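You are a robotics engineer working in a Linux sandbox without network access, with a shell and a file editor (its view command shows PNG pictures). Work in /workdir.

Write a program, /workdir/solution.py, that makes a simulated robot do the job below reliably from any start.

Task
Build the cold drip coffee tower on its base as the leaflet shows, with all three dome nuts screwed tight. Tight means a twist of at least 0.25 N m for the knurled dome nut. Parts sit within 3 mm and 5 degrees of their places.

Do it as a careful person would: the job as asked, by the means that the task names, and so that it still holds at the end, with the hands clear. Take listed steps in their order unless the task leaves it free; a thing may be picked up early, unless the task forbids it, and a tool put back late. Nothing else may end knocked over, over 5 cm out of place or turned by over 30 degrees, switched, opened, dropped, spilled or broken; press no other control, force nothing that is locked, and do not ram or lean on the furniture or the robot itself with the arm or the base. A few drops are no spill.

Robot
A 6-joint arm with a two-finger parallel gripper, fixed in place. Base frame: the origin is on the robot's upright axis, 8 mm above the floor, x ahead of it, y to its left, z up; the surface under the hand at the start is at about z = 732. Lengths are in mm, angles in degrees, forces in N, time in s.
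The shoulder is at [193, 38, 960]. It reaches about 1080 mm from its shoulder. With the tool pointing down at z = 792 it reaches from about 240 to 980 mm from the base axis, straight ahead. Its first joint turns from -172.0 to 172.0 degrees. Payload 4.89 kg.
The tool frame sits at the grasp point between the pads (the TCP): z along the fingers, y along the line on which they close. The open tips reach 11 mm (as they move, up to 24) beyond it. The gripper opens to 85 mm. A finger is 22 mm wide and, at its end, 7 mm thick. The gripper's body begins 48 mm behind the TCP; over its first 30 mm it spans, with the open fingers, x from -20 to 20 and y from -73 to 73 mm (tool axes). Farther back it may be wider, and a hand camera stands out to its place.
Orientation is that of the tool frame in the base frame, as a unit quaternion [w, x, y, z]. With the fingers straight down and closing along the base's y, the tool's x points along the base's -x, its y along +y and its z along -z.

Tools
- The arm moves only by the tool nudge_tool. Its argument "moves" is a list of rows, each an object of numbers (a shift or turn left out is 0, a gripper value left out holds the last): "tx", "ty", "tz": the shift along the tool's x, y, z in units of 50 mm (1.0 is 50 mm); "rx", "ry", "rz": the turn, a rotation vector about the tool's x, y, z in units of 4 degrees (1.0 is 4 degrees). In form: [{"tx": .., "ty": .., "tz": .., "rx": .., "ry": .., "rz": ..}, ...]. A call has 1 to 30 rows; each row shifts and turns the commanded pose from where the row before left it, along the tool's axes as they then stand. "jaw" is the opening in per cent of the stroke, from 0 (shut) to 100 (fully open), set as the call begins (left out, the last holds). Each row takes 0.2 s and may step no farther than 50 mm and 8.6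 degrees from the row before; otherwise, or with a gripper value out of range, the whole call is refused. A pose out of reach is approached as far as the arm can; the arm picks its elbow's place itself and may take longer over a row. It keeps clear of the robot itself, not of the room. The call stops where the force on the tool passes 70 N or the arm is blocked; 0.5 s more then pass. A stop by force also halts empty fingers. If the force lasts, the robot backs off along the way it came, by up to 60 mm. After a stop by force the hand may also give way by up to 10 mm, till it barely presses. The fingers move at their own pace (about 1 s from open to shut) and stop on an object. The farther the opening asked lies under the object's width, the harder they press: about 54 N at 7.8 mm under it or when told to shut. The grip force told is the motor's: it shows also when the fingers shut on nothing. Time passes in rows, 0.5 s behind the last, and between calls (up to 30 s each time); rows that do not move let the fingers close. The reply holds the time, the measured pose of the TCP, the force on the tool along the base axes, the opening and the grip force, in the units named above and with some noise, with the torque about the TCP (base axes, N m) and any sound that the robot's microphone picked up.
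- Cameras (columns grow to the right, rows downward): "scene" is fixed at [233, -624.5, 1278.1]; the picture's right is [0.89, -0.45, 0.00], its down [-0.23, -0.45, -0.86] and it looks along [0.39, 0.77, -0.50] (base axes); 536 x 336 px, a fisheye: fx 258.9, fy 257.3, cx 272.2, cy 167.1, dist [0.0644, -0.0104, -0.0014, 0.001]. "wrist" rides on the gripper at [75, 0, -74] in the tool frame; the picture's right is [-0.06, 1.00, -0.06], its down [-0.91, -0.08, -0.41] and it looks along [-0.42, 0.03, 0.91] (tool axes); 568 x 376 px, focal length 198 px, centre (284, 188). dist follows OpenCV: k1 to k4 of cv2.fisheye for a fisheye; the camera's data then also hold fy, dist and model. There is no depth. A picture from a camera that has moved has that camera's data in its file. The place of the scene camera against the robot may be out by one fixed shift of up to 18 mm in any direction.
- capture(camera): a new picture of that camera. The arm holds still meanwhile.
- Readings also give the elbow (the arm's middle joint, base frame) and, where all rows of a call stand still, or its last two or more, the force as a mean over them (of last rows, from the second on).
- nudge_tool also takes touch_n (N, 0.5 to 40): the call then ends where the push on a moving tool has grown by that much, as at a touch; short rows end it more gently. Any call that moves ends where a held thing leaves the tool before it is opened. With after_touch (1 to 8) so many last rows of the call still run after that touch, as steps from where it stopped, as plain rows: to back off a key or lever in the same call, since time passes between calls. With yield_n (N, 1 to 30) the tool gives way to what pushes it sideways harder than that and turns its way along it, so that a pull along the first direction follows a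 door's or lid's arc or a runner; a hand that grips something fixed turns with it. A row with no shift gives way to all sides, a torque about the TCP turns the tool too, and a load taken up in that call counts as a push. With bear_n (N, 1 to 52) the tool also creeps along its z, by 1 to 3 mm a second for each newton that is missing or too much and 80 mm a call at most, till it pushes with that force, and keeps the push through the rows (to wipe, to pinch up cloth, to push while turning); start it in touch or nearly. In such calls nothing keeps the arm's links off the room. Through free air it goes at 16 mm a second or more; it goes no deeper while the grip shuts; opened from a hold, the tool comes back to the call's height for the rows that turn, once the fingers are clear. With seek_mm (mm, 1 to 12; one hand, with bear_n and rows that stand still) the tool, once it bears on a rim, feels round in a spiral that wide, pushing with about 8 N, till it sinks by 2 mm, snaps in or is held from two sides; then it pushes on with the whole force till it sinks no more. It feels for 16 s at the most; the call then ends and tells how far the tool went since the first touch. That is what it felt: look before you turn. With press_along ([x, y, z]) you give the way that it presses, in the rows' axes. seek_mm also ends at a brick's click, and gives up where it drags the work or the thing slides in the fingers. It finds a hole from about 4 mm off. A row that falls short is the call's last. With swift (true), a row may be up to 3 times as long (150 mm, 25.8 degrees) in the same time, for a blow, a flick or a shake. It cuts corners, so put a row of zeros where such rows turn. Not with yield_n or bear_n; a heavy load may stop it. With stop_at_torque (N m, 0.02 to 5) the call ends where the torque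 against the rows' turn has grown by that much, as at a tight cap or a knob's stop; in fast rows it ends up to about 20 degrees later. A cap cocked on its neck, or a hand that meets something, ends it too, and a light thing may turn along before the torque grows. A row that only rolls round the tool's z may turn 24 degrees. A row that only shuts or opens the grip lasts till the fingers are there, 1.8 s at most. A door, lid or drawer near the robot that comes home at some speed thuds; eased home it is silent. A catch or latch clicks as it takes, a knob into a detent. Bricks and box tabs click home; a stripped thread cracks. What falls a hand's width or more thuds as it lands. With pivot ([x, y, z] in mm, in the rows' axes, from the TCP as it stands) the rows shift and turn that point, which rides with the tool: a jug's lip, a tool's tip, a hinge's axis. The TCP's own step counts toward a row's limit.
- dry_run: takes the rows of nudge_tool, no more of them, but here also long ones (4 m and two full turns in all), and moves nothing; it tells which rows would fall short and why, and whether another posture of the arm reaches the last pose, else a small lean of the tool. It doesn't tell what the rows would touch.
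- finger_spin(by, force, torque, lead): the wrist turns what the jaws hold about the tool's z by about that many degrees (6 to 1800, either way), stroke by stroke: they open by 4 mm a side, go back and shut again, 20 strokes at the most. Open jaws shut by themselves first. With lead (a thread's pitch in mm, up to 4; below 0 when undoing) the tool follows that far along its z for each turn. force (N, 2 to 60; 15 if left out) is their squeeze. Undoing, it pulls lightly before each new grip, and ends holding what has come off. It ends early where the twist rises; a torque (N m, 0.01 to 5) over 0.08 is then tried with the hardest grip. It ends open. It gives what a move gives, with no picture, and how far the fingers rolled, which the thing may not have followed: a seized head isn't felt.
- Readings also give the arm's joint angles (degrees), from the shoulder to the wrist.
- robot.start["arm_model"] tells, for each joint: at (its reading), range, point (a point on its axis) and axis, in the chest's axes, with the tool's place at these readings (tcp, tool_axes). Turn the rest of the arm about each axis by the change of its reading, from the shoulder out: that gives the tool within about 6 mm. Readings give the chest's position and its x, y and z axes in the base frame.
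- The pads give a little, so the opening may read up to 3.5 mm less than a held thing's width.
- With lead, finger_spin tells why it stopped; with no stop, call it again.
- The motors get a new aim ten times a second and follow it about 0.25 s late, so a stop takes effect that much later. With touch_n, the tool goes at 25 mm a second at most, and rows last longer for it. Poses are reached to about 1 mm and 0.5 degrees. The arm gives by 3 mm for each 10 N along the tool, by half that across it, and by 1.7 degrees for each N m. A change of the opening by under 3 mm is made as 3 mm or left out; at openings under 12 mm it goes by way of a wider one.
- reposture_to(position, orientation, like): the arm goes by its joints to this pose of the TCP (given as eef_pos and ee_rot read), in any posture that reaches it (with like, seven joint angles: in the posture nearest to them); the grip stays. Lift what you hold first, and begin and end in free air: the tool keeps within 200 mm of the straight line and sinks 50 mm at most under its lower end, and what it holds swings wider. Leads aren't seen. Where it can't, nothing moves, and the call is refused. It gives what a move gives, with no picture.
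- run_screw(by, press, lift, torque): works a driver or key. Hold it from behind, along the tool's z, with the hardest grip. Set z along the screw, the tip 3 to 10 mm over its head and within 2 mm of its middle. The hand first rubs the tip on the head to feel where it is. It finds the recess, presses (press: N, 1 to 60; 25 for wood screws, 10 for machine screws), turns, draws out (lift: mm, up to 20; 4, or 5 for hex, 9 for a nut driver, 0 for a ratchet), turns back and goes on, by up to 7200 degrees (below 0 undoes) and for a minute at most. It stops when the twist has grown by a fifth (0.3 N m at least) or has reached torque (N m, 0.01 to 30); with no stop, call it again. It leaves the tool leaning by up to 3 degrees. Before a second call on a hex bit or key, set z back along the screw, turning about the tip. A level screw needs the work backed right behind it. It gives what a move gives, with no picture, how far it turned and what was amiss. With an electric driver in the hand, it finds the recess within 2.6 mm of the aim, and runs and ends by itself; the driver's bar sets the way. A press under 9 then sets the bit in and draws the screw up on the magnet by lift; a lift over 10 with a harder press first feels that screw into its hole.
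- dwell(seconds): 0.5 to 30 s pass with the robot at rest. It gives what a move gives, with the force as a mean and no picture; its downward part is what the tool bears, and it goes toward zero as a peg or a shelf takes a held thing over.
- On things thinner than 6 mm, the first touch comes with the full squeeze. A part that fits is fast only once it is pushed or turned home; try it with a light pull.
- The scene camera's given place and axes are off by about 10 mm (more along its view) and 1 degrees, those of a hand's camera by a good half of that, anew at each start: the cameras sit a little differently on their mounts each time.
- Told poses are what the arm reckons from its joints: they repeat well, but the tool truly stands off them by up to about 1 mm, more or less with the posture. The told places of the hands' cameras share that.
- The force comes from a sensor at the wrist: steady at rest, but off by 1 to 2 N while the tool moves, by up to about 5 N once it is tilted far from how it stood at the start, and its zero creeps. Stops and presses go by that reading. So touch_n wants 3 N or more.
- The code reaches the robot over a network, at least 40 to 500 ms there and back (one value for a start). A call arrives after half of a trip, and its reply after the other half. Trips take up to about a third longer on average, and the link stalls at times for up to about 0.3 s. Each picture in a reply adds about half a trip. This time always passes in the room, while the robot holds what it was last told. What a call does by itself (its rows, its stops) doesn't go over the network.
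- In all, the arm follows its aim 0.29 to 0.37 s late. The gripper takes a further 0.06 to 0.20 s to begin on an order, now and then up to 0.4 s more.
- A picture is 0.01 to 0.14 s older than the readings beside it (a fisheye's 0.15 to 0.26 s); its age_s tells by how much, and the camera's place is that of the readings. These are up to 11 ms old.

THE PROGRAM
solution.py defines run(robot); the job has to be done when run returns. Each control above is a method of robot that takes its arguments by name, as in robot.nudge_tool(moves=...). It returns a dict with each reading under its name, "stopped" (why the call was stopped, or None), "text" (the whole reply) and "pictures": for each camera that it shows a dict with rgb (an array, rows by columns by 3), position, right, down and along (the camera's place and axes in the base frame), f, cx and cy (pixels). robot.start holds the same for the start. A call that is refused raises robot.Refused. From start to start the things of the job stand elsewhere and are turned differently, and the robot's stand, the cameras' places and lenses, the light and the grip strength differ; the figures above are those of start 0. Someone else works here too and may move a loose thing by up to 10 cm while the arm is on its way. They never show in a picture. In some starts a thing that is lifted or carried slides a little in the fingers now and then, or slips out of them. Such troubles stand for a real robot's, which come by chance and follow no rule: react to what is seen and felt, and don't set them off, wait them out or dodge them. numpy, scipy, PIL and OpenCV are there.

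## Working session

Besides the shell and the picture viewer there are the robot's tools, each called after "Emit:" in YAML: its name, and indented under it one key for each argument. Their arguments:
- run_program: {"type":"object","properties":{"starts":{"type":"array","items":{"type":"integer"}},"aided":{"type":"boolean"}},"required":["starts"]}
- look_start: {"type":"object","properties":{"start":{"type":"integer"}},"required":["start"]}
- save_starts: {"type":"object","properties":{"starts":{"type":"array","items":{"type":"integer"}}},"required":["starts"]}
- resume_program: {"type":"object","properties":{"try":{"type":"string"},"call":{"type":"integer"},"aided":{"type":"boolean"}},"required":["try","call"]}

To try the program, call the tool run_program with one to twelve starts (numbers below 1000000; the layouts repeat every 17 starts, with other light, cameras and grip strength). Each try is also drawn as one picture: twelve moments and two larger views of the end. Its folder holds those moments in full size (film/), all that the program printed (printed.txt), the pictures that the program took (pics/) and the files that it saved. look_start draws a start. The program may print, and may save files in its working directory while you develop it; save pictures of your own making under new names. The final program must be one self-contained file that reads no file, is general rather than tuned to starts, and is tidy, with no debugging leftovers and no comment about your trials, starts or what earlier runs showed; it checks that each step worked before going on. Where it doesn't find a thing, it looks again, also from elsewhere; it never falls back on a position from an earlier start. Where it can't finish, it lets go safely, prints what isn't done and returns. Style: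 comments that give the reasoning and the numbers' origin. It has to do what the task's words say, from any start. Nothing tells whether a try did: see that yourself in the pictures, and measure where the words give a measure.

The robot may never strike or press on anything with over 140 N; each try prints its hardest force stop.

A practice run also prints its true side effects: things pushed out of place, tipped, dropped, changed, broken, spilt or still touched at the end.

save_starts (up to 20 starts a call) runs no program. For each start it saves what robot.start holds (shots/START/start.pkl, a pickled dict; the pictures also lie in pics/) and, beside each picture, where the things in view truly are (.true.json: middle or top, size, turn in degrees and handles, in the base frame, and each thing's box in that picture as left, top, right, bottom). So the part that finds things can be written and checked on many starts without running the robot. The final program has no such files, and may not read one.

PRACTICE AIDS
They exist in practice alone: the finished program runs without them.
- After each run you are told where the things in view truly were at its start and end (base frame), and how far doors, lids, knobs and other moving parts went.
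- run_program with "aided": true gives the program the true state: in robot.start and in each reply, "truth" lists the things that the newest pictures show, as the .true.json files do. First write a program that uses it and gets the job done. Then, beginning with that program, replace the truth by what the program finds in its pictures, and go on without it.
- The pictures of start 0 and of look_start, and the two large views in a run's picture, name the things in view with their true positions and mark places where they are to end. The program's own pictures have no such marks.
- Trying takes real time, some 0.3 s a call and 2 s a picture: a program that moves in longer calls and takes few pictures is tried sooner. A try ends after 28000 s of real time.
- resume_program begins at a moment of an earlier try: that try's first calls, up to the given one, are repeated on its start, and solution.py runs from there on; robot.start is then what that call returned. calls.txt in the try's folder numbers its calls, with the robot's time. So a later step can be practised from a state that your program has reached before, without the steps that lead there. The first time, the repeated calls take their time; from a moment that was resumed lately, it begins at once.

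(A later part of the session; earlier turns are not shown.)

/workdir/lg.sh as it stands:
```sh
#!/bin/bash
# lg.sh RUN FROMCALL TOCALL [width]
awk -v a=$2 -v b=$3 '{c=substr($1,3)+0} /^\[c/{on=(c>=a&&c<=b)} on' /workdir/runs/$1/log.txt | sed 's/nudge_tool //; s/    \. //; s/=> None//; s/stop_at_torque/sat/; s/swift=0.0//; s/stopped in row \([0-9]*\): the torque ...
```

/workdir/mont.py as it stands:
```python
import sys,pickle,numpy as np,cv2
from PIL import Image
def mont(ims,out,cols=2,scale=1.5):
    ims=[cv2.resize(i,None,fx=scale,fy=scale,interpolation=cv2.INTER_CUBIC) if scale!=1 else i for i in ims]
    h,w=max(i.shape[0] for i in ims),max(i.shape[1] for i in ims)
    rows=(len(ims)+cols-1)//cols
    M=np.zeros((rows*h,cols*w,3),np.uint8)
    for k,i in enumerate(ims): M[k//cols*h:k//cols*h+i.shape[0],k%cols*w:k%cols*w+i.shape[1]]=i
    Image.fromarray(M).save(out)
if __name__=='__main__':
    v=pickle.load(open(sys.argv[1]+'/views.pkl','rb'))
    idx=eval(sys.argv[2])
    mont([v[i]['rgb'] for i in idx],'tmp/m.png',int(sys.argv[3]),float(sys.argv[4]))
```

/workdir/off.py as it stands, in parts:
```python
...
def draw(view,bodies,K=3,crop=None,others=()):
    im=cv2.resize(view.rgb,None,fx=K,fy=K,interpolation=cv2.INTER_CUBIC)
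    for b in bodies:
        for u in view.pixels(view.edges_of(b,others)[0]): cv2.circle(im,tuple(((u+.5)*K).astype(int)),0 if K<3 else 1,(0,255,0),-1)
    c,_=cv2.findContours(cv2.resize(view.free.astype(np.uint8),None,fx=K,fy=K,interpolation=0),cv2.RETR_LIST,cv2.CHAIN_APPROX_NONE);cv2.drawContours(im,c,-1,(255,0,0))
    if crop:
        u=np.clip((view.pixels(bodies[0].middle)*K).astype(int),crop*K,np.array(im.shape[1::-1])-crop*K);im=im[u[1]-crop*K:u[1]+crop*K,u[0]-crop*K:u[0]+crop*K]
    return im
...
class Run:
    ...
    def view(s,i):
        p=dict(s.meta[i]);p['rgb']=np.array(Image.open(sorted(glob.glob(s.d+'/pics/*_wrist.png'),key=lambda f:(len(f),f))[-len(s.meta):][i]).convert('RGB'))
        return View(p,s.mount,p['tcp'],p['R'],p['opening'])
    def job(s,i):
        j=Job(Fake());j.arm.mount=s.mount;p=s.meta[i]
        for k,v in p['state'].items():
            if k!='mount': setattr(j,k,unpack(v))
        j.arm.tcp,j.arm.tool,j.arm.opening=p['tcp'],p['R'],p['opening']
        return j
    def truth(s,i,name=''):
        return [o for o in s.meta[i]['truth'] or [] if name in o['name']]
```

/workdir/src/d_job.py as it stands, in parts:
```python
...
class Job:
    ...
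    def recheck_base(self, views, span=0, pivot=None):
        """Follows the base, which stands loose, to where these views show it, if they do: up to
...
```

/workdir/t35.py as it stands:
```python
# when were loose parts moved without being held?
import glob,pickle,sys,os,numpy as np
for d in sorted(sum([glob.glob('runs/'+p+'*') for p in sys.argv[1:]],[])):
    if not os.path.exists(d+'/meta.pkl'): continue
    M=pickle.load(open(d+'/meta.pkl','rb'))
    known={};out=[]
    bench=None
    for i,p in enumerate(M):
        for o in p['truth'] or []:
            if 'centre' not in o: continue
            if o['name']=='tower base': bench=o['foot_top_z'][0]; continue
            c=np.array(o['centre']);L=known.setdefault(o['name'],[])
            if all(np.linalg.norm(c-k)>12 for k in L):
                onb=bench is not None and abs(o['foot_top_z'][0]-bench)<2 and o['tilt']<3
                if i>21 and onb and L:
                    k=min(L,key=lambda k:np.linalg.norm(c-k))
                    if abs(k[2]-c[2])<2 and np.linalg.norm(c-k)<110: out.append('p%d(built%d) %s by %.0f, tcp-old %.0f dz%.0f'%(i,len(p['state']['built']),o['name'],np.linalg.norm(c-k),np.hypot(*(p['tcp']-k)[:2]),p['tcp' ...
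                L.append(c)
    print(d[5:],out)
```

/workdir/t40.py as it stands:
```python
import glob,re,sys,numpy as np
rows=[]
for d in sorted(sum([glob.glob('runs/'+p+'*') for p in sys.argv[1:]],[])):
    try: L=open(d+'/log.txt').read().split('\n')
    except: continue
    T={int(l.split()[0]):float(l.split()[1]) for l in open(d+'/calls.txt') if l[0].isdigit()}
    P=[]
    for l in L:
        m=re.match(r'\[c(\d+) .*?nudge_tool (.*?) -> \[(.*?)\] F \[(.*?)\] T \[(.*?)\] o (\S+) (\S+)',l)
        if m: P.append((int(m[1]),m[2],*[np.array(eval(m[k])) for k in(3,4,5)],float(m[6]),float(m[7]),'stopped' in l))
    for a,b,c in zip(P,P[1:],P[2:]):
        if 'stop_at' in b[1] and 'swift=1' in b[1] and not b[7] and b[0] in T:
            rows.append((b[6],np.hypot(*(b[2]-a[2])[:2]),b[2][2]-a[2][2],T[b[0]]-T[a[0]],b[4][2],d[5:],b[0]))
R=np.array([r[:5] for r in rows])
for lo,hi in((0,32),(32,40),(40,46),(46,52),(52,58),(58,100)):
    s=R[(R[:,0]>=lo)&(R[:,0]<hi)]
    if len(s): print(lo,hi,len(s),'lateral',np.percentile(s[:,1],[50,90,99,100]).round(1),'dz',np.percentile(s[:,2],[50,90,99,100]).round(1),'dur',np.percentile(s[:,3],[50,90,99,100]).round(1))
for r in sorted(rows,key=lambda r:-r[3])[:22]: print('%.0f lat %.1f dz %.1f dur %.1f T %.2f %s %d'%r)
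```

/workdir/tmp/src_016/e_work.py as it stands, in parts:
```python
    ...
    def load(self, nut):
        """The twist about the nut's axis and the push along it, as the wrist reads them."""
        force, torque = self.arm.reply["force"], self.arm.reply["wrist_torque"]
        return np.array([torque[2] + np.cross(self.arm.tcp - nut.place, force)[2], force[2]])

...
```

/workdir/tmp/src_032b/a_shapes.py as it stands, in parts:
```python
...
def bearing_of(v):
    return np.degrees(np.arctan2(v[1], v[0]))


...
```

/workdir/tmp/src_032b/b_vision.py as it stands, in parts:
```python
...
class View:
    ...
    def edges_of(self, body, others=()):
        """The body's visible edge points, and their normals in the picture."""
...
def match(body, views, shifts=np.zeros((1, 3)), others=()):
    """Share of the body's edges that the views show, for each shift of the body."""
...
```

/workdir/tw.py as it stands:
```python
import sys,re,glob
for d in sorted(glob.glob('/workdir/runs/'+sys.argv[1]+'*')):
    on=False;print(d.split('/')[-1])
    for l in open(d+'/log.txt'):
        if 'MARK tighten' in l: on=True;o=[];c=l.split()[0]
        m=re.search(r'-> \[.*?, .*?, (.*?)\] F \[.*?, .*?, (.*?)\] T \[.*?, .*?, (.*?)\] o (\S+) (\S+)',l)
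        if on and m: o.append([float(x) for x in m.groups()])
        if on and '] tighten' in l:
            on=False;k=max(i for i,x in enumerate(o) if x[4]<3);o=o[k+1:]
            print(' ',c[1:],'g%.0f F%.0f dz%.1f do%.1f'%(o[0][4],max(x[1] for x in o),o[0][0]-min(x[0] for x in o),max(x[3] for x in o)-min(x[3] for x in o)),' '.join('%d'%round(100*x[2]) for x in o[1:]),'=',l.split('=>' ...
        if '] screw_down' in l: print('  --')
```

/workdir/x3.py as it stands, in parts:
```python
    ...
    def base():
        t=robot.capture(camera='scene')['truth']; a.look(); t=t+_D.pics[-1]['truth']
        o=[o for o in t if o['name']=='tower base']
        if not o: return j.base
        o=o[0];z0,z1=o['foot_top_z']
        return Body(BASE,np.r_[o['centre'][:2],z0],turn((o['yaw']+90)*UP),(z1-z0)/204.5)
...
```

Emit:
run_program:
  starts: [58,63,64,65,66,67,68,69,70,71,72]
  aided: true

```text
start 58: the program ran to its end; ended at 1473 s after 647 calls; force stops 0; side effects: none; picture: runs/033_start58/film.png
truly, at the start (base frame, mm): drip flask middle [778.0, -195.0, 776.0], turned 127.0 degrees; tower shelf middle [986.0, 174.0, 750.0], turned 72.0 degrees; tower shelf middle [830.0, 245.0, 750.0], turned 163.0 degrees; coffee cylinder middle [661.0, -242.0, 771.0], turned 118.0 degrees; ceramic filter middle [516.0, -113.0, 779.0], turned -73.0 degrees; drip spreader middle [553.0, -152.0, 753.0], turned -23.0 degrees; tower pillar middle [768.0, 72.0, 773.0], turned 104.0 degrees; tower pillar middle [578.0, -28.0, 773.0], turned -1.0 degrees; tower pillar middle [753.0, 156.0, 773.0], turned -82.0 degrees; water vessel middle [632.0, 31.0, 780.0], turned -122.0 degrees; tower lid middle [695.0, -131.0, 758.0], turned -73.0 degrees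; knurled dome nut middle [682.0, 154.0, 755.0], turned 70.0 degrees; knurled dome nut middle [848.0, 111.0, 755.0], turned 161.0 degrees; knurled dome nut middle [633.0, -79.0, 755.0], turned 28.0 degrees; filter cup middle [585.0, -305.0, 771.0], turned -134.0 degrees; filter lid middle [463.0, -255.0, 759.0], turned -106.0 degrees
truly, at the end (base frame, mm): drip flask middle [813.0, -68.0, 789.0], turned 127.0 degrees; tower shelf middle [811.0, -53.0, 916.0], turned 9.0 degrees; tower shelf middle [801.0, -78.0, 849.0], turned 129.0 degrees; coffee cylinder middle [812.0, -69.0, 849.0], turned 124.0 degrees; drip spreader middle [813.0, -69.0, 878.0], turned -22.0 degrees; tower pillar middle [804.0, -7.0, 882.0], turned 100.0 degrees; tower pillar middle [766.0, -107.0, 882.0], turned -12.0 degrees; water vessel middle [813.0, -68.0, 943.0], turned -131.0 degrees; tower lid middle [813.0, -68.0, 985.0], turned -67.0 degrees; knurled dome nut middle [803.0, -8.0, 932.0], turned -56.0 degrees; knurled dome nut middle [766.0, -107.0, 932.0], turned 36.0 degrees; knurled dome nut middle [871.0, -90.0, 932.0], turned -75.0 degrees; tower base middle [813.0, -68.0, 839.0], turned -111.0 degrees; drip tower leaflet middle [1039.0, -170.0, 888.0], turned -120.0 degrees
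Setback: the shelf has slipped out of the fingers
Setback: the dome nut has slipped out of the fingers
The tower is built.
built 14 calls 647 pics 203 clock 1473 cpu 118 MB 304

start 63: the program ran to its end; ended at 1665 s after 791 calls; force stops 0; side effects: none; picture: runs/033_start63/film.png
truly, at the start (base frame, mm): drip flask middle [793.0, 2.0, 769.0], turned -34.0 degrees; tower shelf middle [1069.0, 40.0, 744.0], turned -114.0 degrees; tower shelf middle [862.0, 119.0, 744.0], turned -120.0 degrees; coffee cylinder middle [767.0, -188.0, 764.0], turned 43.0 degrees; ceramic filter middle [563.0, -198.0, 773.0], turned -144.0 degrees; drip spreader middle [990.0, 183.0, 747.0], turned -160.0 degrees; tower pillar middle [923.0, 215.0, 766.0], turned 114.0 degrees; tower pillar middle [640.0, -115.0, 766.0], turned -35.0 degrees; tower pillar middle [743.0, 104.0, 766.0], turned -160.0 degrees; water vessel middle [659.0, -38.0, 773.0], turned -46.0 degrees; tower lid middle [677.0, -165.0, 751.0], turned 84.0 degrees; knurled dome nut middle [802.0, -256.0, 749.0], turned 80.0 degrees; knurled dome nut middle [921.0, 24.0, 749.0], turned -153.0 degrees; knurled dome nut middle [581.0, -101.0, 749.0], turned 166.0 degrees; filter lid middle [490.0, -373.0, 753.0], turned -163.0 degrees; filter cup middle [572.0, -416.0, 765.0], turned 179.0 degrees
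truly, at the end (base frame, mm): drip flask middle [841.0, -17.0, 782.0], turned 146.0 degrees; tower shelf middle [825.0, -17.0, 909.0], turned 85.0 degrees; tower shelf middle [826.0, -17.0, 842.0], turned 85.0 degrees; coffee cylinder middle [840.0, -18.0, 842.0], turned -62.0 degrees; ceramic filter middle [840.0, -18.0, 853.0], turned 88.0 degrees; drip spreader middle [840.0, -17.0, 871.0], turned 54.0 degrees; tower pillar middle [779.0, -11.0, 875.0], turned -56.0 degrees; tower pillar middle [876.0, 33.0, 875.0], turned -135.0 degrees; tower pillar middle [866.0, -73.0, 875.0], turned 51.0 degrees; water vessel middle [840.0, -18.0, 936.0], turned -46.0 degrees; tower lid middle [840.0, -18.0, 978.0], turned 99.0 degrees; knurled dome nut middle [866.0, -73.0, 924.0], turned 91.0 degrees; knurled dome nut middle [876.0, 32.0, 925.0], turned -61.0 degrees; knurled dome nut middle [780.0, -12.0, 925.0], turned 139.0 degrees; tower base middle [840.0, -17.0, 833.0], turned 85.0 degrees; drip tower leaflet middle [1104.0, -233.0, 873.0], turned -121.0 degrees
Setback: stopped on the way: stopped in row 4: the held thing left the tool; the commanded pose is now the measured one
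Setback: the dome nut is not where it was seen
The tower is built.
built 14 calls 791 pics 204 clock 1665 cpu 140 MB 299

start 64: the program ran to its end; ended at 1151 s after 552 calls; force stops 0; side effects: none; picture: runs/033_start64/film.png
truly, at the start (base frame, mm): drip flask middle [588.0, -459.0, 775.0], turned -102.0 degrees; tower shelf middle [868.0, -161.0, 748.0], turned 13.0 degrees; tower shelf middle [793.0, -2.0, 748.0], turned -146.0 degrees; coffee cylinder middle [613.0, -155.0, 770.0], turned -36.0 degrees; ceramic filter middle [459.0, -433.0, 779.0], turned 180.0 degrees; drip spreader middle [367.0, -252.0, 751.0], turned -107.0 degrees; tower pillar middle [601.0, -335.0, 772.0], turned 3.0 degrees; tower pillar middle [395.0, -382.0, 772.0], turned -125.0 degrees; tower pillar middle [670.0, -110.0, 772.0], turned 11.0 degrees; water vessel middle [504.0, -505.0, 779.0], turned 11.0 degrees; tower lid middle [527.0, -356.0, 756.0], turned 136.0 degrees; knurled dome nut middle [631.0, -87.0, 753.0], turned 71.0 degrees; knurled dome nut middle [486.0, -314.0, 753.0], turned -104.0 degrees; knurled dome nut middle [554.0, -233.0, 753.0], turned -10.0 degrees; tower base middle [714.0, -281.0, 844.0], turned -122.0 degrees; filter cup middle [352.0, -438.0, 767.0], turned -145.0 degrees
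truly, at the end (base frame, mm): drip flask middle [715.0, -280.0, 789.0], turned -113.0 degrees; tower shelf middle [715.0, -264.0, 926.0], turned -2.0 degrees; tower shelf middle [728.0, -289.0, 854.0], turned -122.0 degrees; coffee cylinder middle [715.0, -280.0, 854.0], turned -47.0 degrees; drip spreader middle [715.0, -280.0, 885.0], turned -90.0 degrees; tower pillar middle [656.0, -312.0, 890.0], turned -12.0 degrees; tower pillar middle [716.0, -214.0, 890.0], turned -94.0 degrees; tower pillar middle [771.0, -315.0, 890.0], turned 4.0 degrees; water vessel middle [715.0, -280.0, 955.0], turned 33.0 degrees; tower lid middle [715.0, -279.0, 1001.0], turned 156.0 degrees; knurled dome nut middle [770.0, -315.0, 943.0], turned -170.0 degrees; knurled dome nut middle [656.0, -312.0, 943.0], turned 26.0 degrees; knurled dome nut middle [716.0, -215.0, 943.0], turned 122.0 degrees; tower base middle [714.0, -281.0, 844.0], turned -122.0 degrees; drip tower leaflet middle [808.0, -541.0, 882.0], turned -147.0 degrees
The tower is built.
built 14 calls 552 pics 153 clock 1151 cpu 91 MB 305

start 65: the program ran to its end; ended at 1251 s after 557 calls; force stops 0; side effects: none; picture: runs/033_start65/film.png
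truly, at the start (base frame, mm): drip flask middle [812.0, -382.0, 768.0], turned -139.0 degrees; tower shelf middle [1105.0, 31.0, 741.0], turned 161.0 degrees; tower shelf middle [940.0, 152.0, 741.0], turned -136.0 degrees; coffee cylinder middle [530.0, -164.0, 763.0], turned -74.0 degrees; ceramic filter middle [780.0, -25.0, 772.0], turned 121.0 degrees; drip spreader middle [722.0, -343.0, 744.0], turned 55.0 degrees; tower pillar middle [733.0, -185.0, 765.0], turned 134.0 degrees; tower pillar middle [794.0, -271.0, 765.0], turned 17.0 degrees; tower pillar middle [793.0, 166.0, 765.0], turned -138.0 degrees; water vessel middle [837.0, -313.0, 772.0], turned -176.0 degrees; tower lid middle [649.0, -121.0, 749.0], turned -2.0 degrees; knurled dome nut middle [731.0, -92.0, 746.0], turned -14.0 degrees; knurled dome nut middle [803.0, 20.0, 746.0], turned 170.0 degrees; knurled dome nut middle [729.0, -272.0, 746.0], turned 40.0 degrees; filter press middle [380.0, -407.0, 756.0], turned -155.0 degrees; filter lid middle [516.0, -276.0, 750.0], turned -90.0 degrees
truly, at the end (base frame, mm): drip flask middle [850.0, -145.0, 781.0], turned -84.0 degrees; tower shelf middle [837.0, -155.0, 915.0], turned 123.0 degrees; tower shelf middle [864.0, -153.0, 845.0], turned -117.0 degrees; coffee cylinder middle [849.0, -146.0, 845.0], turned -72.0 degrees; drip spreader middle [849.0, -146.0, 875.0], turned 56.0 degrees; tower pillar middle [846.0, -81.0, 880.0], turned 171.0 degrees; tower pillar middle [795.0, -181.0, 880.0], turned 27.0 degrees; tower pillar middle [907.0, -175.0, 880.0], turned -168.0 degrees; water vessel middle [850.0, -146.0, 944.0], turned -171.0 degrees; tower lid middle [850.0, -146.0, 989.0], turned 7.0 degrees; knurled dome nut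 middle [908.0, -175.0, 932.0], turned -165.0 degrees; knurled dome nut middle [796.0, -181.0, 932.0], turned -4.0 degrees; knurled dome nut middle [846.0, -81.0, 932.0], turned -87.0 degrees; tower base middle [850.0, -146.0, 835.0], turned -117.0 degrees; drip tower leaflet middle [1082.0, -322.0, 859.0], turned -123.0 degrees
The tower is built.
built 14 calls 557 pics 152 clock 1251 cpu 68 MB 303

start 66: the program ran to its end; ended at 1258 s after 605 calls; force stops 0; side effects: none; picture: runs/033_start66/film.png
truly, at the start (base frame, mm): drip flask middle [707.0, -221.0, 772.0], turned 138.0 degrees; tower shelf middle [1072.0, 71.0, 743.0], turned -39.0 degrees; tower shelf middle [923.0, 172.0, 743.0], turned -115.0 degrees; coffee cylinder middle [905.0, -357.0, 767.0], turned 128.0 degrees; ceramic filter middle [882.0, 40.0, 777.0], turned 174.0 degrees; drip spreader middle [799.0, -174.0, 746.0], turned -70.0 degrees; tower pillar middle [804.0, 64.0, 769.0], turned 68.0 degrees; tower pillar middle [690.0, -13.0, 769.0], turned -38.0 degrees; tower pillar middle [611.0, -88.0, 769.0], turned -162.0 degrees; water vessel middle [829.0, -259.0, 777.0], turned -37.0 degrees; tower lid middle [662.0, -143.0, 752.0], turned 50.0 degrees; knurled dome nut middle [1062.0, -85.0, 749.0], turned 134.0 degrees; knurled dome nut middle [595.0, -181.0, 749.0], turned 82.0 degrees; knurled dome nut middle [784.0, -11.0, 749.0], turned 20.0 degrees
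truly, at the end (base frame, mm): drip flask middle [824.0, -208.0, 787.0], turned 138.0 degrees; tower shelf middle [839.0, -216.0, 936.0], turned -115.0 degrees; tower shelf middle [808.0, -219.0, 858.0], turned 125.0 degrees; coffee cylinder middle [823.0, -208.0, 858.0], turned 67.0 degrees; drip spreader middle [822.0, -208.0, 891.0], turned -71.0 degrees; tower pillar middle [817.0, -137.0, 897.0], turned 29.0 degrees; tower pillar middle [887.0, -238.0, 897.0], turned -66.0 degrees; tower pillar middle [765.0, -249.0, 897.0], turned 168.0 degrees; water vessel middle [823.0, -209.0, 967.0], turned -30.0 degrees; tower lid middle [823.0, -209.0, 1017.0], turned 54.0 degrees; knurled dome nut middle [816.0, -137.0, 954.0], turned 146.0 degrees; knurled dome nut middle [888.0, -238.0, 954.0], turned 65.0 degrees; knurled dome nut middle [765.0, -250.0, 954.0], turned -30.0 degrees; tower base middle [823.0, -208.0, 847.0], turned -115.0 degrees
The tower is built.
built 14 calls 605 pics 164 clock 1258 cpu 95 MB 305

start 67: the program ran to its end; ended at 1479 s after 684 calls; force stops 0; side effects: none; picture: runs/033_start67/film.png
truly, at the start (base frame, mm): drip flask middle [821.0, -52.0, 766.0], turned -78.0 degrees; tower shelf middle [1075.0, -68.0, 739.0], turned 44.0 degrees; tower shelf middle [960.0, 112.0, 739.0], turned -114.0 degrees; coffee cylinder middle [797.0, -356.0, 761.0], turned 33.0 degrees; ceramic filter middle [860.0, 17.0, 770.0], turned 172.0 degrees; drip spreader middle [955.0, -38.0, 742.0], turned -179.0 degrees; tower pillar middle [691.0, -258.0, 763.0], turned -169.0 degrees; tower pillar middle [985.0, 20.0, 763.0], turned 110.0 degrees; tower pillar middle [882.0, -366.0, 763.0], turned 73.0 degrees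; water vessel middle [679.0, -94.0, 770.0], turned 63.0 degrees; tower lid middle [839.0, -273.0, 747.0], turned -68.0 degrees; knurled dome nut middle [742.0, -177.0, 744.0], turned 55.0 degrees; knurled dome nut middle [619.0, -191.0, 744.0], turned -5.0 degrees; knurled dome nut middle [775.0, 56.0, 744.0], turned 73.0 degrees; filter press middle [404.0, -387.0, 753.0], turned -123.0 degrees; filter lid middle [508.0, -299.0, 747.0], turned -94.0 degrees
truly, at the end (base frame, mm): drip flask middle [870.0, -124.0, 780.0], turned -60.0 degrees; tower shelf middle [857.0, -112.0, 918.0], turned 43.0 degrees; tower shelf middle [864.0, -139.0, 845.0], turned 164.0 degrees; coffee cylinder middle [868.0, -123.0, 845.0], turned 23.0 degrees; drip spreader middle [867.0, -123.0, 877.0], turned 177.0 degrees; tower pillar middle [850.0, -187.0, 882.0], turned 112.0 degrees; tower pillar middle [823.0, -75.0, 882.0], turned 93.0 degrees; water vessel middle [869.0, -124.0, 947.0], turned 65.0 degrees; tower lid middle [868.0, -124.0, 993.0], turned -40.0 degrees; knurled dome nut middle [850.0, -187.0, 935.0], turned -4.0 degrees; knurled dome nut middle [934.0, -108.0, 935.0], turned -44.0 degrees; knurled dome nut middle [823.0, -76.0, 935.0], turned 19.0 degrees; tower base middle [869.0, -124.0, 835.0], turned -76.0 degrees; drip tower leaflet middle [1125.0, -317.0, 859.0], turned -122.0 degrees
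Setback: the base is no longer where it was
Setback: the water vessel is not where it was seen
The tower is built.
built 14 calls 684 pics 199 clock 1479 cpu 105 MB 302

start 68: the program ran to its end; ended at 1339 s after 558 calls; force stops 0; side effects: none; picture: runs/033_start68/film.png
truly, at the start (base frame, mm): drip flask middle [621.0, -158.0, 764.0], turned 141.0 degrees; tower shelf middle [1107.0, 71.0, 738.0], turned 38.0 degrees; tower shelf middle [909.0, 152.0, 738.0], turned -104.0 degrees; coffee cylinder middle [784.0, -268.0, 760.0], turned -12.0 degrees; ceramic filter middle [631.0, -227.0, 768.0], turned -36.0 degrees; drip spreader middle [530.0, -141.0, 741.0], turned 33.0 degrees; tower pillar middle [762.0, 86.0, 761.0], turned 111.0 degrees; tower pillar middle [1049.0, 0.0, 761.0], turned -123.0 degrees; tower pillar middle [683.0, -266.0, 761.0], turned 42.0 degrees; water vessel middle [740.0, -191.0, 769.0], turned 141.0 degrees; tower lid middle [777.0, -15.0, 746.0], turned 120.0 degrees; knurled dome nut middle [694.0, 47.0, 743.0], turned -98.0 degrees; knurled dome nut middle [835.0, 226.0, 743.0], turned 14.0 degrees; knurled dome nut middle [658.0, 5.0, 743.0], turned -172.0 degrees; filter cup middle [517.0, -317.0, 756.0], turned -163.0 degrees; coaster middle [574.0, -449.0, 738.0], turned -88.0 degrees
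truly, at the end (base frame, mm): drip flask middle [881.0, -130.0, 778.0], turned 96.0 degrees; tower shelf middle [865.0, -128.0, 914.0], turned 83.0 degrees; tower shelf middle [887.0, -144.0, 843.0], turned -156.0 degrees; coffee cylinder middle [881.0, -129.0, 843.0], turned 2.0 degrees; ceramic filter middle [881.0, -129.0, 855.0], turned -35.0 degrees; drip spreader middle [881.0, -129.0, 873.0], turned 54.0 degrees; tower pillar middle [919.0, -76.0, 878.0], turned 82.0 degrees; tower pillar middle [815.0, -123.0, 878.0], turned -128.0 degrees; tower pillar middle [907.0, -189.0, 878.0], turned 44.0 degrees; water vessel middle [881.0, -130.0, 943.0], turned 156.0 degrees; tower lid middle [881.0, -130.0, 988.0], turned 120.0 degrees; knurled dome nut middle [919.0, -77.0, 931.0], turned -166.0 degrees; knurled dome nut middle [815.0, -123.0, 931.0], turned -82.0 degrees; knurled dome nut middle [907.0, -189.0, 931.0], turned 118.0 degrees; tower base middle [880.0, -130.0, 833.0], turned -156.0 degrees; drip tower leaflet middle [1065.0, -300.0, 857.0], turned -139.0 degrees
The tower is built.
built 14 calls 558 pics 155 clock 1339 cpu 68 MB 297

start 69: the program ran to its end; ended at 1526 s after 658 calls; force stops 0; side effects: none; picture: runs/033_start69/film.png
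truly, at the start (base frame, mm): drip flask middle [735.0, -324.0, 773.0], turned 99.0 degrees; tower shelf middle [1001.0, 81.0, 747.0], turned 101.0 degrees; tower shelf middle [866.0, 122.0, 747.0], turned -134.0 degrees; coffee cylinder middle [652.0, -120.0, 769.0], turned -114.0 degrees; ceramic filter middle [550.0, -234.0, 777.0], turned 8.0 degrees; drip spreader middle [754.0, 52.0, 750.0], turned 68.0 degrees; tower pillar middle [830.0, 252.0, 771.0], turned 177.0 degrees; tower pillar middle [705.0, 41.0, 771.0], turned 158.0 degrees; tower pillar middle [796.0, -256.0, 771.0], turned 174.0 degrees; water vessel middle [602.0, -199.0, 778.0], turned -107.0 degrees; tower lid middle [509.0, -184.0, 755.0], turned 158.0 degrees; knurled dome nut middle [587.0, -53.0, 752.0], turned -12.0 degrees; knurled dome nut middle [513.0, -127.0, 752.0], turned -69.0 degrees; knurled dome nut middle [739.0, 158.0, 752.0], turned -9.0 degrees
truly, at the end (base frame, mm): drip flask middle [873.0, -127.0, 787.0], turned 114.0 degrees; tower shelf middle [868.0, -113.0, 919.0], turned 18.0 degrees; tower shelf middle [862.0, -139.0, 850.0], turned 138.0 degrees; coffee cylinder middle [873.0, -127.0, 850.0], turned -169.0 degrees; drip spreader middle [873.0, -127.0, 880.0], turned 8.0 degrees; tower pillar middle [830.0, -175.0, 885.0], turned 87.0 degrees; tower pillar middle [853.0, -67.0, 885.0], turned 108.0 degrees; water vessel middle [872.0, -128.0, 948.0], turned -88.0 degrees; tower lid middle [872.0, -128.0, 992.0], turned 179.0 degrees; knurled dome nut middle [935.0, -140.0, 936.0], turned 179.0 degrees; knurled dome nut middle [852.0, -67.0, 936.0], turned -123.0 degrees; knurled dome nut middle [830.0, -175.0, 936.0], turned 154.0 degrees; tower base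 middle [872.0, -127.0, 840.0], turned 138.0 degrees; drip tower leaflet middle [1056.0, -257.0, 870.0], turned -129.0 degrees
Setback: the water vessel is not where it was seen
The tower is built.
built 14 calls 658 pics 172 clock 1526 cpu 89 MB 301

start 70: the program ran to its end; ended at 1226 s after 585 calls; force stops 0; side effects: none; picture: runs/033_start70/film.png
truly, at the start (base frame, mm): drip flask middle [763.0, -20.0, 776.0], turned 105.0 degrees; tower shelf middle [982.0, 7.0, 748.0], turned -163.0 degrees; tower shelf middle [852.0, 163.0, 748.0], turned 129.0 degrees; coffee cylinder middle [676.0, -285.0, 770.0], turned 157.0 degrees; ceramic filter middle [676.0, -41.0, 780.0], turned -31.0 degrees; drip spreader middle [978.0, 182.0, 751.0], turned -156.0 degrees; tower pillar middle [788.0, -218.0, 773.0], turned -158.0 degrees; tower pillar middle [764.0, 54.0, 773.0], turned -117.0 degrees; tower pillar middle [689.0, 37.0, 773.0], turned -85.0 degrees; water vessel middle [624.0, -154.0, 780.0], turned -128.0 degrees; tower lid middle [526.0, -209.0, 756.0], turned -116.0 degrees; knurled dome nut middle [776.0, -304.0, 753.0], turned -20.0 degrees; knurled dome nut middle [823.0, 20.0, 753.0], turned -21.0 degrees; knurled dome nut middle [730.0, -84.0, 753.0], turned -144.0 degrees; filter press middle [463.0, -413.0, 761.0], turned -97.0 degrees; filter lid middle [448.0, -338.0, 755.0], turned -102.0 degrees
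truly, at the end (base frame, mm): drip flask middle [870.0, -115.0, 790.0], turned 81.0 degrees; tower shelf middle [878.0, -129.0, 931.0], turned -151.0 degrees; tower shelf middle [853.0, -115.0, 857.0], turned 89.0 degrees; coffee cylinder middle [870.0, -115.0, 857.0], turned -174.0 degrees; ceramic filter middle [870.0, -115.0, 869.0], turned -43.0 degrees; drip spreader middle [870.0, -116.0, 889.0], turned -177.0 degrees; tower pillar middle [801.0, -114.0, 894.0], turned 178.0 degrees; tower pillar middle [905.0, -57.0, 894.0], turned -139.0 degrees; tower pillar middle [902.0, -174.0, 894.0], turned -121.0 degrees; water vessel middle [869.0, -115.0, 962.0], turned -118.0 degrees; tower lid middle [870.0, -115.0, 1009.0], turned -99.0 degrees; knurled dome nut middle [902.0, -175.0, 949.0], turned -86.0 degrees; knurled dome nut middle [904.0, -57.0, 949.0], turned -106.0 degrees; knurled dome nut middle [801.0, -113.0, 949.0], turned 100.0 degrees; tower base middle [869.0, -115.0, 847.0], turned -151.0 degrees; drip tower leaflet middle [1093.0, -246.0, 869.0], turned -140.0 degrees
The tower is built.
built 14 calls 585 pics 157 clock 1226 cpu 66 MB 299

start 71: the program ran to its end; ended at 1616 s after 655 calls; force stops 0; side effects: none; picture: runs/033_start71/film.png
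truly, at the start (base frame, mm): drip flask middle [697.0, -463.0, 770.0], turned -168.0 degrees; tower shelf middle [1015.0, -157.0, 743.0], turned 35.0 degrees; tower shelf middle [891.0, -72.0, 743.0], turned -165.0 degrees; coffee cylinder middle [598.0, -480.0, 765.0], turned 16.0 degrees; ceramic filter middle [873.0, -213.0, 774.0], turned 96.0 degrees; drip spreader middle [726.0, -124.0, 746.0], turned -60.0 degrees; tower pillar middle [670.0, -345.0, 767.0], turned -120.0 degrees; tower pillar middle [638.0, -264.0, 767.0], turned -86.0 degrees; tower pillar middle [583.0, -327.0, 767.0], turned -172.0 degrees; water vessel middle [545.0, -430.0, 774.0], turned -154.0 degrees; tower lid middle [468.0, -307.0, 751.0], turned 122.0 degrees; knurled dome nut middle [940.0, -305.0, 748.0], turned -135.0 degrees; knurled dome nut middle [601.0, -158.0, 748.0], turned 129.0 degrees; knurled dome nut middle [524.0, -270.0, 748.0], turned 14.0 degrees; filter lid middle [373.0, -361.0, 751.0], turned -156.0 degrees
truly, at the end (base frame, mm): drip flask middle [797.0, -353.0, 783.0], turned 149.0 degrees; tower shelf middle [782.0, -346.0, 918.0], turned 70.0 degrees; tower shelf middle [799.0, -367.0, 847.0], turned -169.0 degrees; coffee cylinder middle [796.0, -352.0, 847.0], turned 44.0 degrees; ceramic filter middle [796.0, -352.0, 859.0], turned 82.0 degrees; drip spreader middle [796.0, -352.0, 878.0], turned -73.0 degrees; tower pillar middle [736.0, -330.0, 883.0], turned -116.0 degrees; tower pillar middle [846.0, -309.0, 883.0], turned -75.0 degrees; tower pillar middle [809.0, -415.0, 883.0], turned -165.0 degrees; water vessel middle [797.0, -352.0, 947.0], turned -137.0 degrees; tower lid middle [797.0, -351.0, 992.0], turned 136.0 degrees;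 knurled dome nut middle [735.0, -330.0, 935.0], turned 31.0 degrees; knurled dome nut middle [809.0, -416.0, 935.0], turned 8.0 degrees; knurled dome nut middle [846.0, -309.0, 935.0], turned -115.0 degrees; tower base middle [797.0, -352.0, 837.0], turned -169.0 degrees; drip tower leaflet middle [987.0, -491.0, 876.0], turned -147.0 degrees
Setback: the dome nut is not where it was seen
Setback: stopped on the way: stopped in row 19: the held thing left the tool; the commanded pose is now the measured one
The tower is built.
built 14 calls 655 pics 200 clock 1616 cpu 114 MB 296

start 72: the program ran to its end; ended at 1227 s after 563 calls; force stops 0; side effects: none; picture: runs/033_start72/film.png
truly, at the start (base frame, mm): drip flask middle [838.0, -167.0, 767.0], turned -100.0 degrees; tower shelf middle [1014.0, 215.0, 739.0], turned -135.0 degrees; tower shelf middle [836.0, 292.0, 739.0], turned -3.0 degrees; coffee cylinder middle [906.0, -193.0, 761.0], turned -160.0 degrees; ceramic filter middle [815.0, 148.0, 771.0], turned 116.0 degrees; drip spreader middle [768.0, -224.0, 742.0], turned 49.0 degrees; tower pillar middle [788.0, -50.0, 764.0], turned -140.0 degrees; tower pillar middle [672.0, -96.0, 764.0], turned -173.0 degrees; tower pillar middle [624.0, -49.0, 764.0], turned 121.0 degrees; water vessel middle [731.0, 29.0, 771.0], turned -44.0 degrees; tower lid middle [637.0, -191.0, 747.0], turned -79.0 degrees; knurled dome nut middle [752.0, 155.0, 744.0], turned -108.0 degrees; knurled dome nut middle [817.0, 82.0, 744.0], turned 78.0 degrees; knurled dome nut middle [588.0, -67.0, 744.0], turned 7.0 degrees; filter lid middle [517.0, -185.0, 748.0], turned -81.0 degrees; filter press middle [440.0, -358.0, 754.0],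 turned -120.0 degrees
truly, at the end (base frame, mm): drip flask middle [873.0, -15.0, 781.0], turned -125.0 degrees; tower shelf middle [885.0, -24.0, 920.0], turned -127.0 degrees; tower shelf middle [874.0, 1.0, 847.0], turned -7.0 degrees; coffee cylinder middle [872.0, -16.0, 847.0], turned -124.0 degrees; ceramic filter middle [872.0, -16.0, 859.0], turned 117.0 degrees; drip spreader middle [873.0, -16.0, 878.0], turned 84.0 degrees; tower pillar middle [810.0, -42.0, 883.0], turned -119.0 degrees; tower pillar middle [926.0, -55.0, 883.0], turned -145.0 degrees; tower pillar middle [879.0, 51.0, 883.0], turned 146.0 degrees; water vessel middle [872.0, -14.0, 950.0], turned -48.0 degrees; tower lid middle [872.0, -14.0, 996.0], turned -62.0 degrees; knurled dome nut middle [880.0, 52.0, 938.0], turned -177.0 degrees; knurled dome nut middle [810.0, -42.0, 938.0], turned 69.0 degrees; knurled dome nut middle [925.0, -55.0, 938.0], turned -50.0 degrees; tower base middle [872.0, -15.0, 837.0], turned -127.0 degrees; drip tower leaflet middle [1175.0, -38.0, 860.0], turned -116.0 degrees
The tower is built.
built 14 calls 563 pics 155 clock 1227 cpu 90 MB 300
```

```bash
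cd /workdir && python3 tw.py 033 | cut -c1-200 | tail -50; python3 t40.py 033 | head -6; grep -n "!!" runs/033*/log.txt | grep -v add_part | cut -c1-170; python3 t35.py 033 | tail
```

```text
  --
  c535 g43 F14 dz0.3 do0.0 -1 23 37 41 = 0.37
  --
033_start67
  c366 g52 F10 dz0.5 do0.0 4 24 34 43 43 = 0.41
  --
  c441 g52 F12 dz0.3 do0.0 3 17 29 41 49 = 0.37
  --
  c504 g58 F12 dz0.2 do0.0 -1 57 49 = 0.45
  --
  c572 g47 F11 dz0.2 do0.0 -3 27 38 45 = 0.34
  --
033_start68
  c347 g53 F11 dz0.1 do0.0 -7 11 19 26 35 42 = 0.37
  --
  c419 g52 F22 dz0.5 do0.3 -3 16 24 20 40 49 = 0.43
  --
  c491 g44 F14 dz0.4 do0.0 4 19 27 39 47 = 0.42
  --
033_start69
  c338 g36 F14 dz3.1 do0.8 9 26 16 10 10 5 -1 = 0.14
  c351 g36 F8 dz1.4 do0.8 -1 31 37 33 30 26 17 10 7 6 27 38 = 0.33
  --
  c428 g36 F8 dz1.6 do1.2 9 16 18 11 5 1 22 36 29 35 35 30 34 31 39 31 34 37 36 32 = 0.32
  c454 g36 F14 dz2.2 do0.8 3 34 37 26 25 24 17 2 0 11 33 35 37 = 0.33
  --
  c536 g36 F7 dz1.4 do0.8 2 16 9 3 7 30 21 25 40 39 = 0.37
  --
033_start70
  c362 g35 F7 dz0.2 do0.7 2 25 31 40 47 = 0.38
  --
  c429 g35 F18 dz3.6 do0.3 3 33 33 24 6 = 0.31
  c442 g34 F12 dz1.9 do1.3 -5 35 45 29 28 25 25 16 9 -6 15 43 = 0.41
  --
  c516 g34 F8 dz0.6 do0.0 0 31 40 46 = 0.38
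  --
033_start71
  c334 g54 F20 dz0.2 do0.0 1 13 22 20 42 56 = 0.39
  --
  c404 g54 F20 dz0.6 do0.7 -6 23 24 32 39 45 = 0.37
  --
  c531 g54 F22 dz0.2 do0.0 13 29 30 36 59 = 0.34
  --
033_start72
  c357 g44 F21 dz1.3 do1.3 1 13 19 32 27 8 30 43 50 = 0.43
  --
  c429 g70 F14 dz0.1 do0.0 -13 36 48 = 0.35
  --
  c495 g55 F14 dz0.3 do0.5 -11 55 67 = 0.56
  --
0 32 84 lateral [0.3 0.7 1.  1. ] dz [-1.1 -0.8 -0.6 -0.5] dur [4.1 5.1 5.7 5.7]
32 40 105 lateral [0.3 0.7 1.  1.2] dz [-1.  -0.8 -0.7 -0.7] dur [4.1 5.  5.5 6. ]
40 46 24 lateral [0.3 0.7 0.8 0.8] dz [-1.1 -0.8 -0.7 -0.7] dur [4.1 5.  5.3 5.3]
46 52 1 lateral [0.1 0.1 0.1 0.1] dz [-1.1 -1.1 -1.1 -1.1] dur [4.8 4.8 4.8 4.8]
33 lat 0.4 dz -1.1 dur 6.0 T -0.02 033_start58 494
26 lat 0.4 dz -0.9 dur 5.7 T -0.03 033_start65 322
runs/033_start58/log.txt:353:[c261 p95 t561] !! check_hold Setback: the shelf has slipped out of the fingers
runs/033_start58/log.txt:354:[c261 p95 t561] !! take Setback: the shelf has slipped out of the fingers
runs/033_start58/log.txt:538:[c414 p141 t920] !! check_hold Setback: the dome nut has slipped out of the fingers
runs/033_start58/log.txt:539:[c414 p141 t920] !! take Setback: the dome nut has slipped out of the fingers
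runs/033_start63/log.txt:102:[c86 p34 t186] !! put Setback: stopped on the way: stopped in row 4: the held thing left the tool; the commanded pose is now the measured one
runs/033_start63/log.txt:772:[c612 p155 t1279] !! locate Setback: the dome nut is not where it was seen
runs/033_start63/log.txt:773:[c612 p155 t1279] !! take Setback: the dome nut is not where it was seen
runs/033_start67/log.txt:600:[c458 p127 t981] !! on_tower Setback: the base is no longer where it was
runs/033_start67/log.txt:752:[c591 p161 t1289] !! locate Setback: the water vessel is not where it was seen
runs/033_start67/log.txt:753:[c591 p161 t1289] !! take Setback: the water vessel is not where it was seen
runs/033_start69/log.txt:717:[c560 p134 t1308] !! locate Setback: the water vessel is not where it was seen
runs/033_start69/log.txt:718:[c560 p134 t1308] !! take Setback: the water vessel is not where it was seen
runs/033_start71/log.txt:570:[c429 p125 t1041] !! locate Setback: the dome nut is not where it was seen
runs/033_start71/log.txt:571:[c429 p125 t1041] !! take Setback: the dome nut is not where it was seen
runs/033_start71/log.txt:754:[c585 p169 t1446] !! put Setback: stopped on the way: stopped in row 19: the held thing left the tool; the commanded pose is now the measured
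033_start63 ['p150(built10) knurled dome nut by 59, tcp-old 85 dz242']
033_start64 []
033_start65 []
033_start66 []
033_start67 ['p160(built12) water vessel by 68, tcp-old 0 dz82']
033_start68 []
033_start69 ['p133(built12) water vessel by 75, tcp-old 0 dz80']
033_start70 []
033_start71 ['p125(built11) knurled dome nut by 73, tcp-old 1 dz17']
033_start72 []
```

```bash
cd /workdir && cat off.py; python3 - <<'E'
import pickle
m=pickle.load(open('runs/033_start67/meta.pkl','rb'))
for o in m[-1]['truth']: print(o)
E
```

```text
import pickle,glob,time,sys,os
import numpy as np
np.set_printoptions(suppress=True,linewidth=200,precision=2)
open('/workdir/tmp/core.py','w').write(''.join(open(f).read() for f in sorted(glob.glob('/workdir/src/[a-y]_*.py'))));exec(compile(open('/workdir/tmp/core.py').read(),'/workdir/tmp/core.py','exec'))
from mont import mont
NAMES={'drip flask':FLASK,'tower shelf':SHELF,'coffee cylinder':CYLINDER,'ceramic filter':FILTER,'drip spreader':SPREADER,'tower pillar':PILLAR,'knurled dome nut':NUT,'water vessel':VESSEL,'tower lid':LID,'tower base':BASE}
def loadviews(d,error=None):
    v=pickle.load(open(d+'/views.pkl','rb'));m=Mount()
    if error is not None: m.error=error;m.known=True
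    return [View(p,m,p['tcp'],p['R'],p['opening']) for p in v if 'fy' not in p],v
def draw(view,bodies,K=3,crop=None,others=()):
    im=cv2.resize(view.rgb,None,fx=K,fy=K,interpolation=cv2.INTER_CUBIC)
    for b in bodies:
        for u in view.pixels(view.edges_of(b,others)[0]): cv2.circle(im,tuple(((u+.5)*K).astype(int)),0 if K<3 else 1,(0,255,0),-1)
    c,_=cv2.findContours(cv2.resize(view.free.astype(np.uint8),None,fx=K,fy=K,interpolation=0),cv2.RETR_LIST,cv2.CHAIN_APPROX_NONE);cv2.drawContours(im,c,-1,(255,0,0))
    if crop:
        u=np.clip((view.pixels(bodies[0].middle)*K).astype(int),crop*K,np.array(im.shape[1::-1])-crop*K);im=im[u[1]-crop*K:u[1]+crop*K,u[0]-crop*K:u[0]+crop*K]
    return im
from PIL import Image
_SH={s.name:s for s in LEAFLET_ORDER+[BASE]}
def unpack(x):
    if isinstance(x, tuple) and x and isinstance(x[0], str):
        if x[0] == 'BODY': return Body(_SH[x[1]], *x[2:])
        if x[0] == 'ARR': return np.array(x[1]).reshape(x[2])
    if isinstance(x, (list, tuple)): return type(x)(unpack(y) for y in x)
    return x
class Fake:
    start=pickle.load(open('/workdir/shots/0/start.pkl','rb'))
class Run:
    def __init__(s,name):
        s.d=sorted(glob.glob('/workdir/runs/'+name+'*'),key=len)[0];s.meta=pickle.load(open(s.d+'/meta.pkl','rb'))
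        s.mount=Mount();s.mount.error=unpack(s.meta[-1]['state']['mount']);s.mount.known=True
    def view(s,i):
        p=dict(s.meta[i]);p['rgb']=np.array(Image.open(sorted(glob.glob(s.d+'/pics/*_wrist.png'),key=lambda f:(len(f),f))[-len(s.meta):][i]).convert('RGB'))
        return View(p,s.mount,p['tcp'],p['R'],p['opening'])
    def job(s,i):
        j=Job(Fake());j.arm.mount=s.mount;p=s.meta[i]
        for k,v in p['state'].items():
            if k!='mount': setattr(j,k,unpack(v))
        j.arm.tcp,j.arm.tool,j.arm.opening=p['tcp'],p['R'],p['opening']
        return j
    def truth(s,i,name=''):
        return [o for o in s.meta[i]['truth'] or [] if name in o['name']]
{'name': 'drip flask', 'centre': [870.0, -124.0, 780.0], 'size': [56.0, 56.0, 66.0], 'yaw': -60.0, 'tilt': 0, 'foot_top_z': [747.0, 813.0]}
{'name': 'tower shelf', 'centre': [857.0, -112.0, 918.0], 'size': [139.0, 123.0, 12.0], 'yaw': 43.0, 'tilt': 0, 'foot_top_z': [912.0, 924.0]}
{'name': 'tower shelf', 'centre': [864.0, -139.0, 845.0], 'size': [139.0, 123.0, 12.0], 'yaw': 164.0, 'tilt': 0, 'foot_top_z': [839.0, 851.0]}
{'name': 'coffee cylinder', 'centre': [868.0, -123.0, 845.0], 'size': [53.0, 53.0, 56.0], 'yaw': 23.0, 'tilt': 0, 'foot_top_z': [817.0, 874.0]}
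{'name': 'ceramic filter', 'centre': [868.0, -123.0, 857.0], 'size': [36.0, 36.0, 75.0], 'yaw': 167.0, 'tilt': 0, 'foot_top_z': [820.0, 895.0]}
{'name': 'drip spreader', 'centre': [867.0, -123.0, 877.0], 'size': [46.0, 47.0, 18.0], 'yaw': 177.0, 'tilt': 0, 'foot_top_z': [868.0, 886.0]}
{'name': 'tower pillar', 'centre': [934.0, -108.0, 882.0], 'size': [20.0, 20.0, 60.0], 'yaw': -142.0, 'tilt': 0, 'foot_top_z': [851.0, 912.0]}
{'name': 'tower pillar', 'centre': [850.0, -187.0, 882.0], 'size': [20.0, 20.0, 60.0], 'yaw': 112.0, 'tilt': 0, 'foot_top_z': [851.0, 912.0]}
{'name': 'tower pillar', 'centre': [823.0, -75.0, 882.0], 'size': [20.0, 20.0, 60.0], 'yaw': 93.0, 'tilt': 0, 'foot_top_z': [851.0, 912.0]}
{'name': 'water vessel', 'centre': [869.0, -124.0, 947.0], 'size': [58.0, 58.0, 76.0], 'yaw': 65.0, 'tilt': 0, 'foot_top_z': [910.0, 985.0]}
{'name': 'tower lid', 'centre': [868.0, -124.0, 993.0], 'size': [60.0, 60.0, 28.0], 'yaw': -40.0, 'tilt': 0, 'foot_top_z': [979.0, 1007.0]}
{'name': 'knurled dome nut', 'centre': [850.0, -187.0, 935.0], 'size': [24.0, 25.0, 23.0], 'yaw': -4.0, 'tilt': 0, 'foot_top_z': [924.0, 946.0]}
{'name': 'knurled dome nut', 'centre': [934.0, -108.0, 935.0], 'size': [24.0, 25.0, 23.0], 'yaw': -44.0, 'tilt': 0, 'foot_top_z': [924.0, 946.0]}
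{'name': 'knurled dome nut', 'centre': [823.0, -76.0, 935.0], 'size': [24.0, 25.0, 23.0], 'yaw': 19.0, 'tilt': 0, 'foot_top_z': [924.0, 946.0]}
{'name': 'tower base', 'centre': [869.0, -124.0, 835.0], 'size': [161.0, 161.0, 205.0], 'yaw': -76.0, 'tilt': 0, 'foot_top_z': [733.0, 938.0]}
{'name': 'drip tower leaflet', 'centre': [1125.0, -317.0, 859.0], 'size': [399.0, 183.0, 252.0], 'yaw': -122.0, 'tilt': 0, 'foot_top_z': [733.0, 985.0]}
```

```bash
cd /workdir && ./lg.sh 033_start67 440 460 220; cat > t42.py <<'E'
from off import *
for name,i,piv in (('033_start67',127,1),('032_start54',227,0)):
    r=Run(name); j=r.job(i); V=[r.view(i-1),r.view(i)]
    print(r.truth(i,'base'), j.base.place, bearing_of(j.base.axes[:,0]))
    tower=[j.base]+j.built
    print([ (b.shape.name,match(b,V,others=[o for o in tower if o is not b])[0].round(2),[round(v.edges_of(b,[o for o in tower if o is not b])[2],2) for v in V]) for b in tower if not b.shape.round])
    print(j.recheck_base(V,110))
    ims=[draw(v,[j.base],2,others=j.built) for v in V]
    mont(ims,'tmp/m%d.png'%piv,2,0.8)
E
python3 t42.py
```

```text
[c440 p125 t953] moves=2 jaw=21.65 -> [853.5 -189.9 954.1] F [0.7 -0.1 -0.6] T [-0.03 0.15 0.0] o 24.5 33.5 
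[c441 p125 t956] moves=15 swift=1.0 sat=0.12 -> [853.5 -190.0 953.4] F [-0.9 2.9 0.0] T [0.05 0.07 -0.1] o 24.1 33.5 TORQ 10
[c441 p125 t956] MARK tighten 441 built 10
[c442 p125 t957] moves=3 swift=1.0 jaw=39.45 -> [854.2 -190.9 953.3] F [0.5 0.0 -1.4] T [-0.03 0.1 0.04] o 33.2 0.0 
[c443 p125 t959] moves=2 jaw=17.04 -> [854.6 -190.4 953.4] F [1.3 2.3 -0.2] T [-0.3 0.22 0.0] o 24.1 51.6 
[c444 p125 t960] moves=2 -> [854.6 -190.4 953.4] F [2.1 2.4 7.2] T [-0.04 -0.1 0.03] o 24.1 51.7 
[c445 p125 t962] moves=2 -> [854.4 -190.7 953.3] F [2.6 2.3 11.6] T [0.01 0.21 0.17] o 24.1 51.0 
[c446 p125 t963] moves=2 -> [854.3 -190.8 953.3] F [1.7 1.3 11.3] T [0.24 0.1 0.29] o 24.1 51.4 
[c447 p125 t964] moves=2 -> [854.1 -191.0 953.2] F [-1.1 0.8 9.4] T [0.1 0.03 0.41] o 24.1 51.7 
[c448 p125 t965] moves=2 -> [853.8 -191.3 953.1] F [1.2 -1.4 9.1] T [-0.03 0.19 0.49] o 24.1 52.0 
[c448 p125 t965] tighten => 0.37 
[c449 p125 t966] moves=2 -> [853.7 -191.3 953.1] F [1.9 -1.2 3.4] T [-0.02 -0.17 0.33] o 24.1 51.9 
[c450 p125 t969] moves=3 swift=1.0 jaw=39.45 -> [853.6 -191.6 954.0] F [0.3 -0.3 -1.4] T [0.01 0.08 0.03] o 33.9 0.1 
[c451 p125 t970] moves=3 -> [853.9 -190.2 953.9] F [0.6 0.4 -0.7] T [-0.09 0.13 0.04] o 33.9 0.1 
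[c452 p125 t972] moves=3 -> [853.9 -190.2 953.9] F [0.8 0.0 -1.1] T [-0.04 0.15 0.04] o 33.9 0.1 
[c452 p125 t972] screw_down => 0.37 
[c453 p125 t973] moves=2 jaw=50.41 -> [853.9 -190.2 953.4] F [0.2 -0.2 -0.9] T [0.0 0.06 0.04] o 43.0 0.0 
[c454 p125 t975] moves=6 -> [853.6 -189.6 988.2] F [0.3 -0.1 -1.5] T [-0.01 0.07 0.03] o 43.0 0.0 
[c455 p125 t978] moves=8 -> [854.0 -190.4 1002.0] F [0.5 -0.3 -0.6] T [0.02 0.11 0.04] o 43.0 0.1 
[c457 p126 t981] moves=14 -> [848.3 -189.2 1000.9] F [-0.5 -0.2 -0.8] T [-0.01 -0.06 0.09] o 43.0 0.1 
[c458 p127 t981] recheck_base => False base@[ 862.96 -124.39 732.56] lean0.0 yaw142.15 err[-2. -1.4 -0.4] tilt0 m0.42
[c458 p127 t981] !! on_tower Setback: the base is no longer where it was
[c458 p127 t981] !! add_part Setback: the base is no longer where it was
[c459 p127 t986] moves=8 -> [848.4 -188.9 1061.0] F [-0.3 -0.6 -0.7] T [0.04 -0.02 0.1] o 43.0 0.1 
[c459 p127 t986] back_off 
[c460 p127 t990] moves=19 -> [438.3 -325.8 1040.1] F [0.4 0.2 -0.4] T [-0.06 0.11 0.03] o 43.0 0.1 
[{'name': 'tower base', 'centre': [865.0, -123.0, 835.0], 'size': [161.0, 161.0, 205.0], 'yaw': -72.0, 'tilt': 0, 'foot_top_z': [733.0, 938.0]}] [ 862.96 -124.39  732.56] 142.14543833144972
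[('base', np.float64(0.42), [np.float64(0.11), np.float64(0.34)]), ('shelf', np.float64(0.2), [np.float64(0.23), np.float64(0.47)]), ('shelf', np.float64(0.26), [np.float64(0.74), np.float64(0.89)])]
False
[{'name': 'tower base', 'centre': [819.0, -353.0, 837.0], 'size': [158.0, 158.0, 200.0], 'yaw': -149.0, 'tilt': 0, 'foot_top_z': [737.0, 938.0]}] [ 819.6  -351.87  738.11] 60.376444851253105
[('base', np.float64(0.47), [np.float64(0.3), np.float64(0.22)]), ('shelf', np.float64(0.28), [np.float64(0.45), np.float64(0.42)]), ('shelf', np.float64(0.33), [np.float64(0.72), np.float64(0.69)])]
False
```

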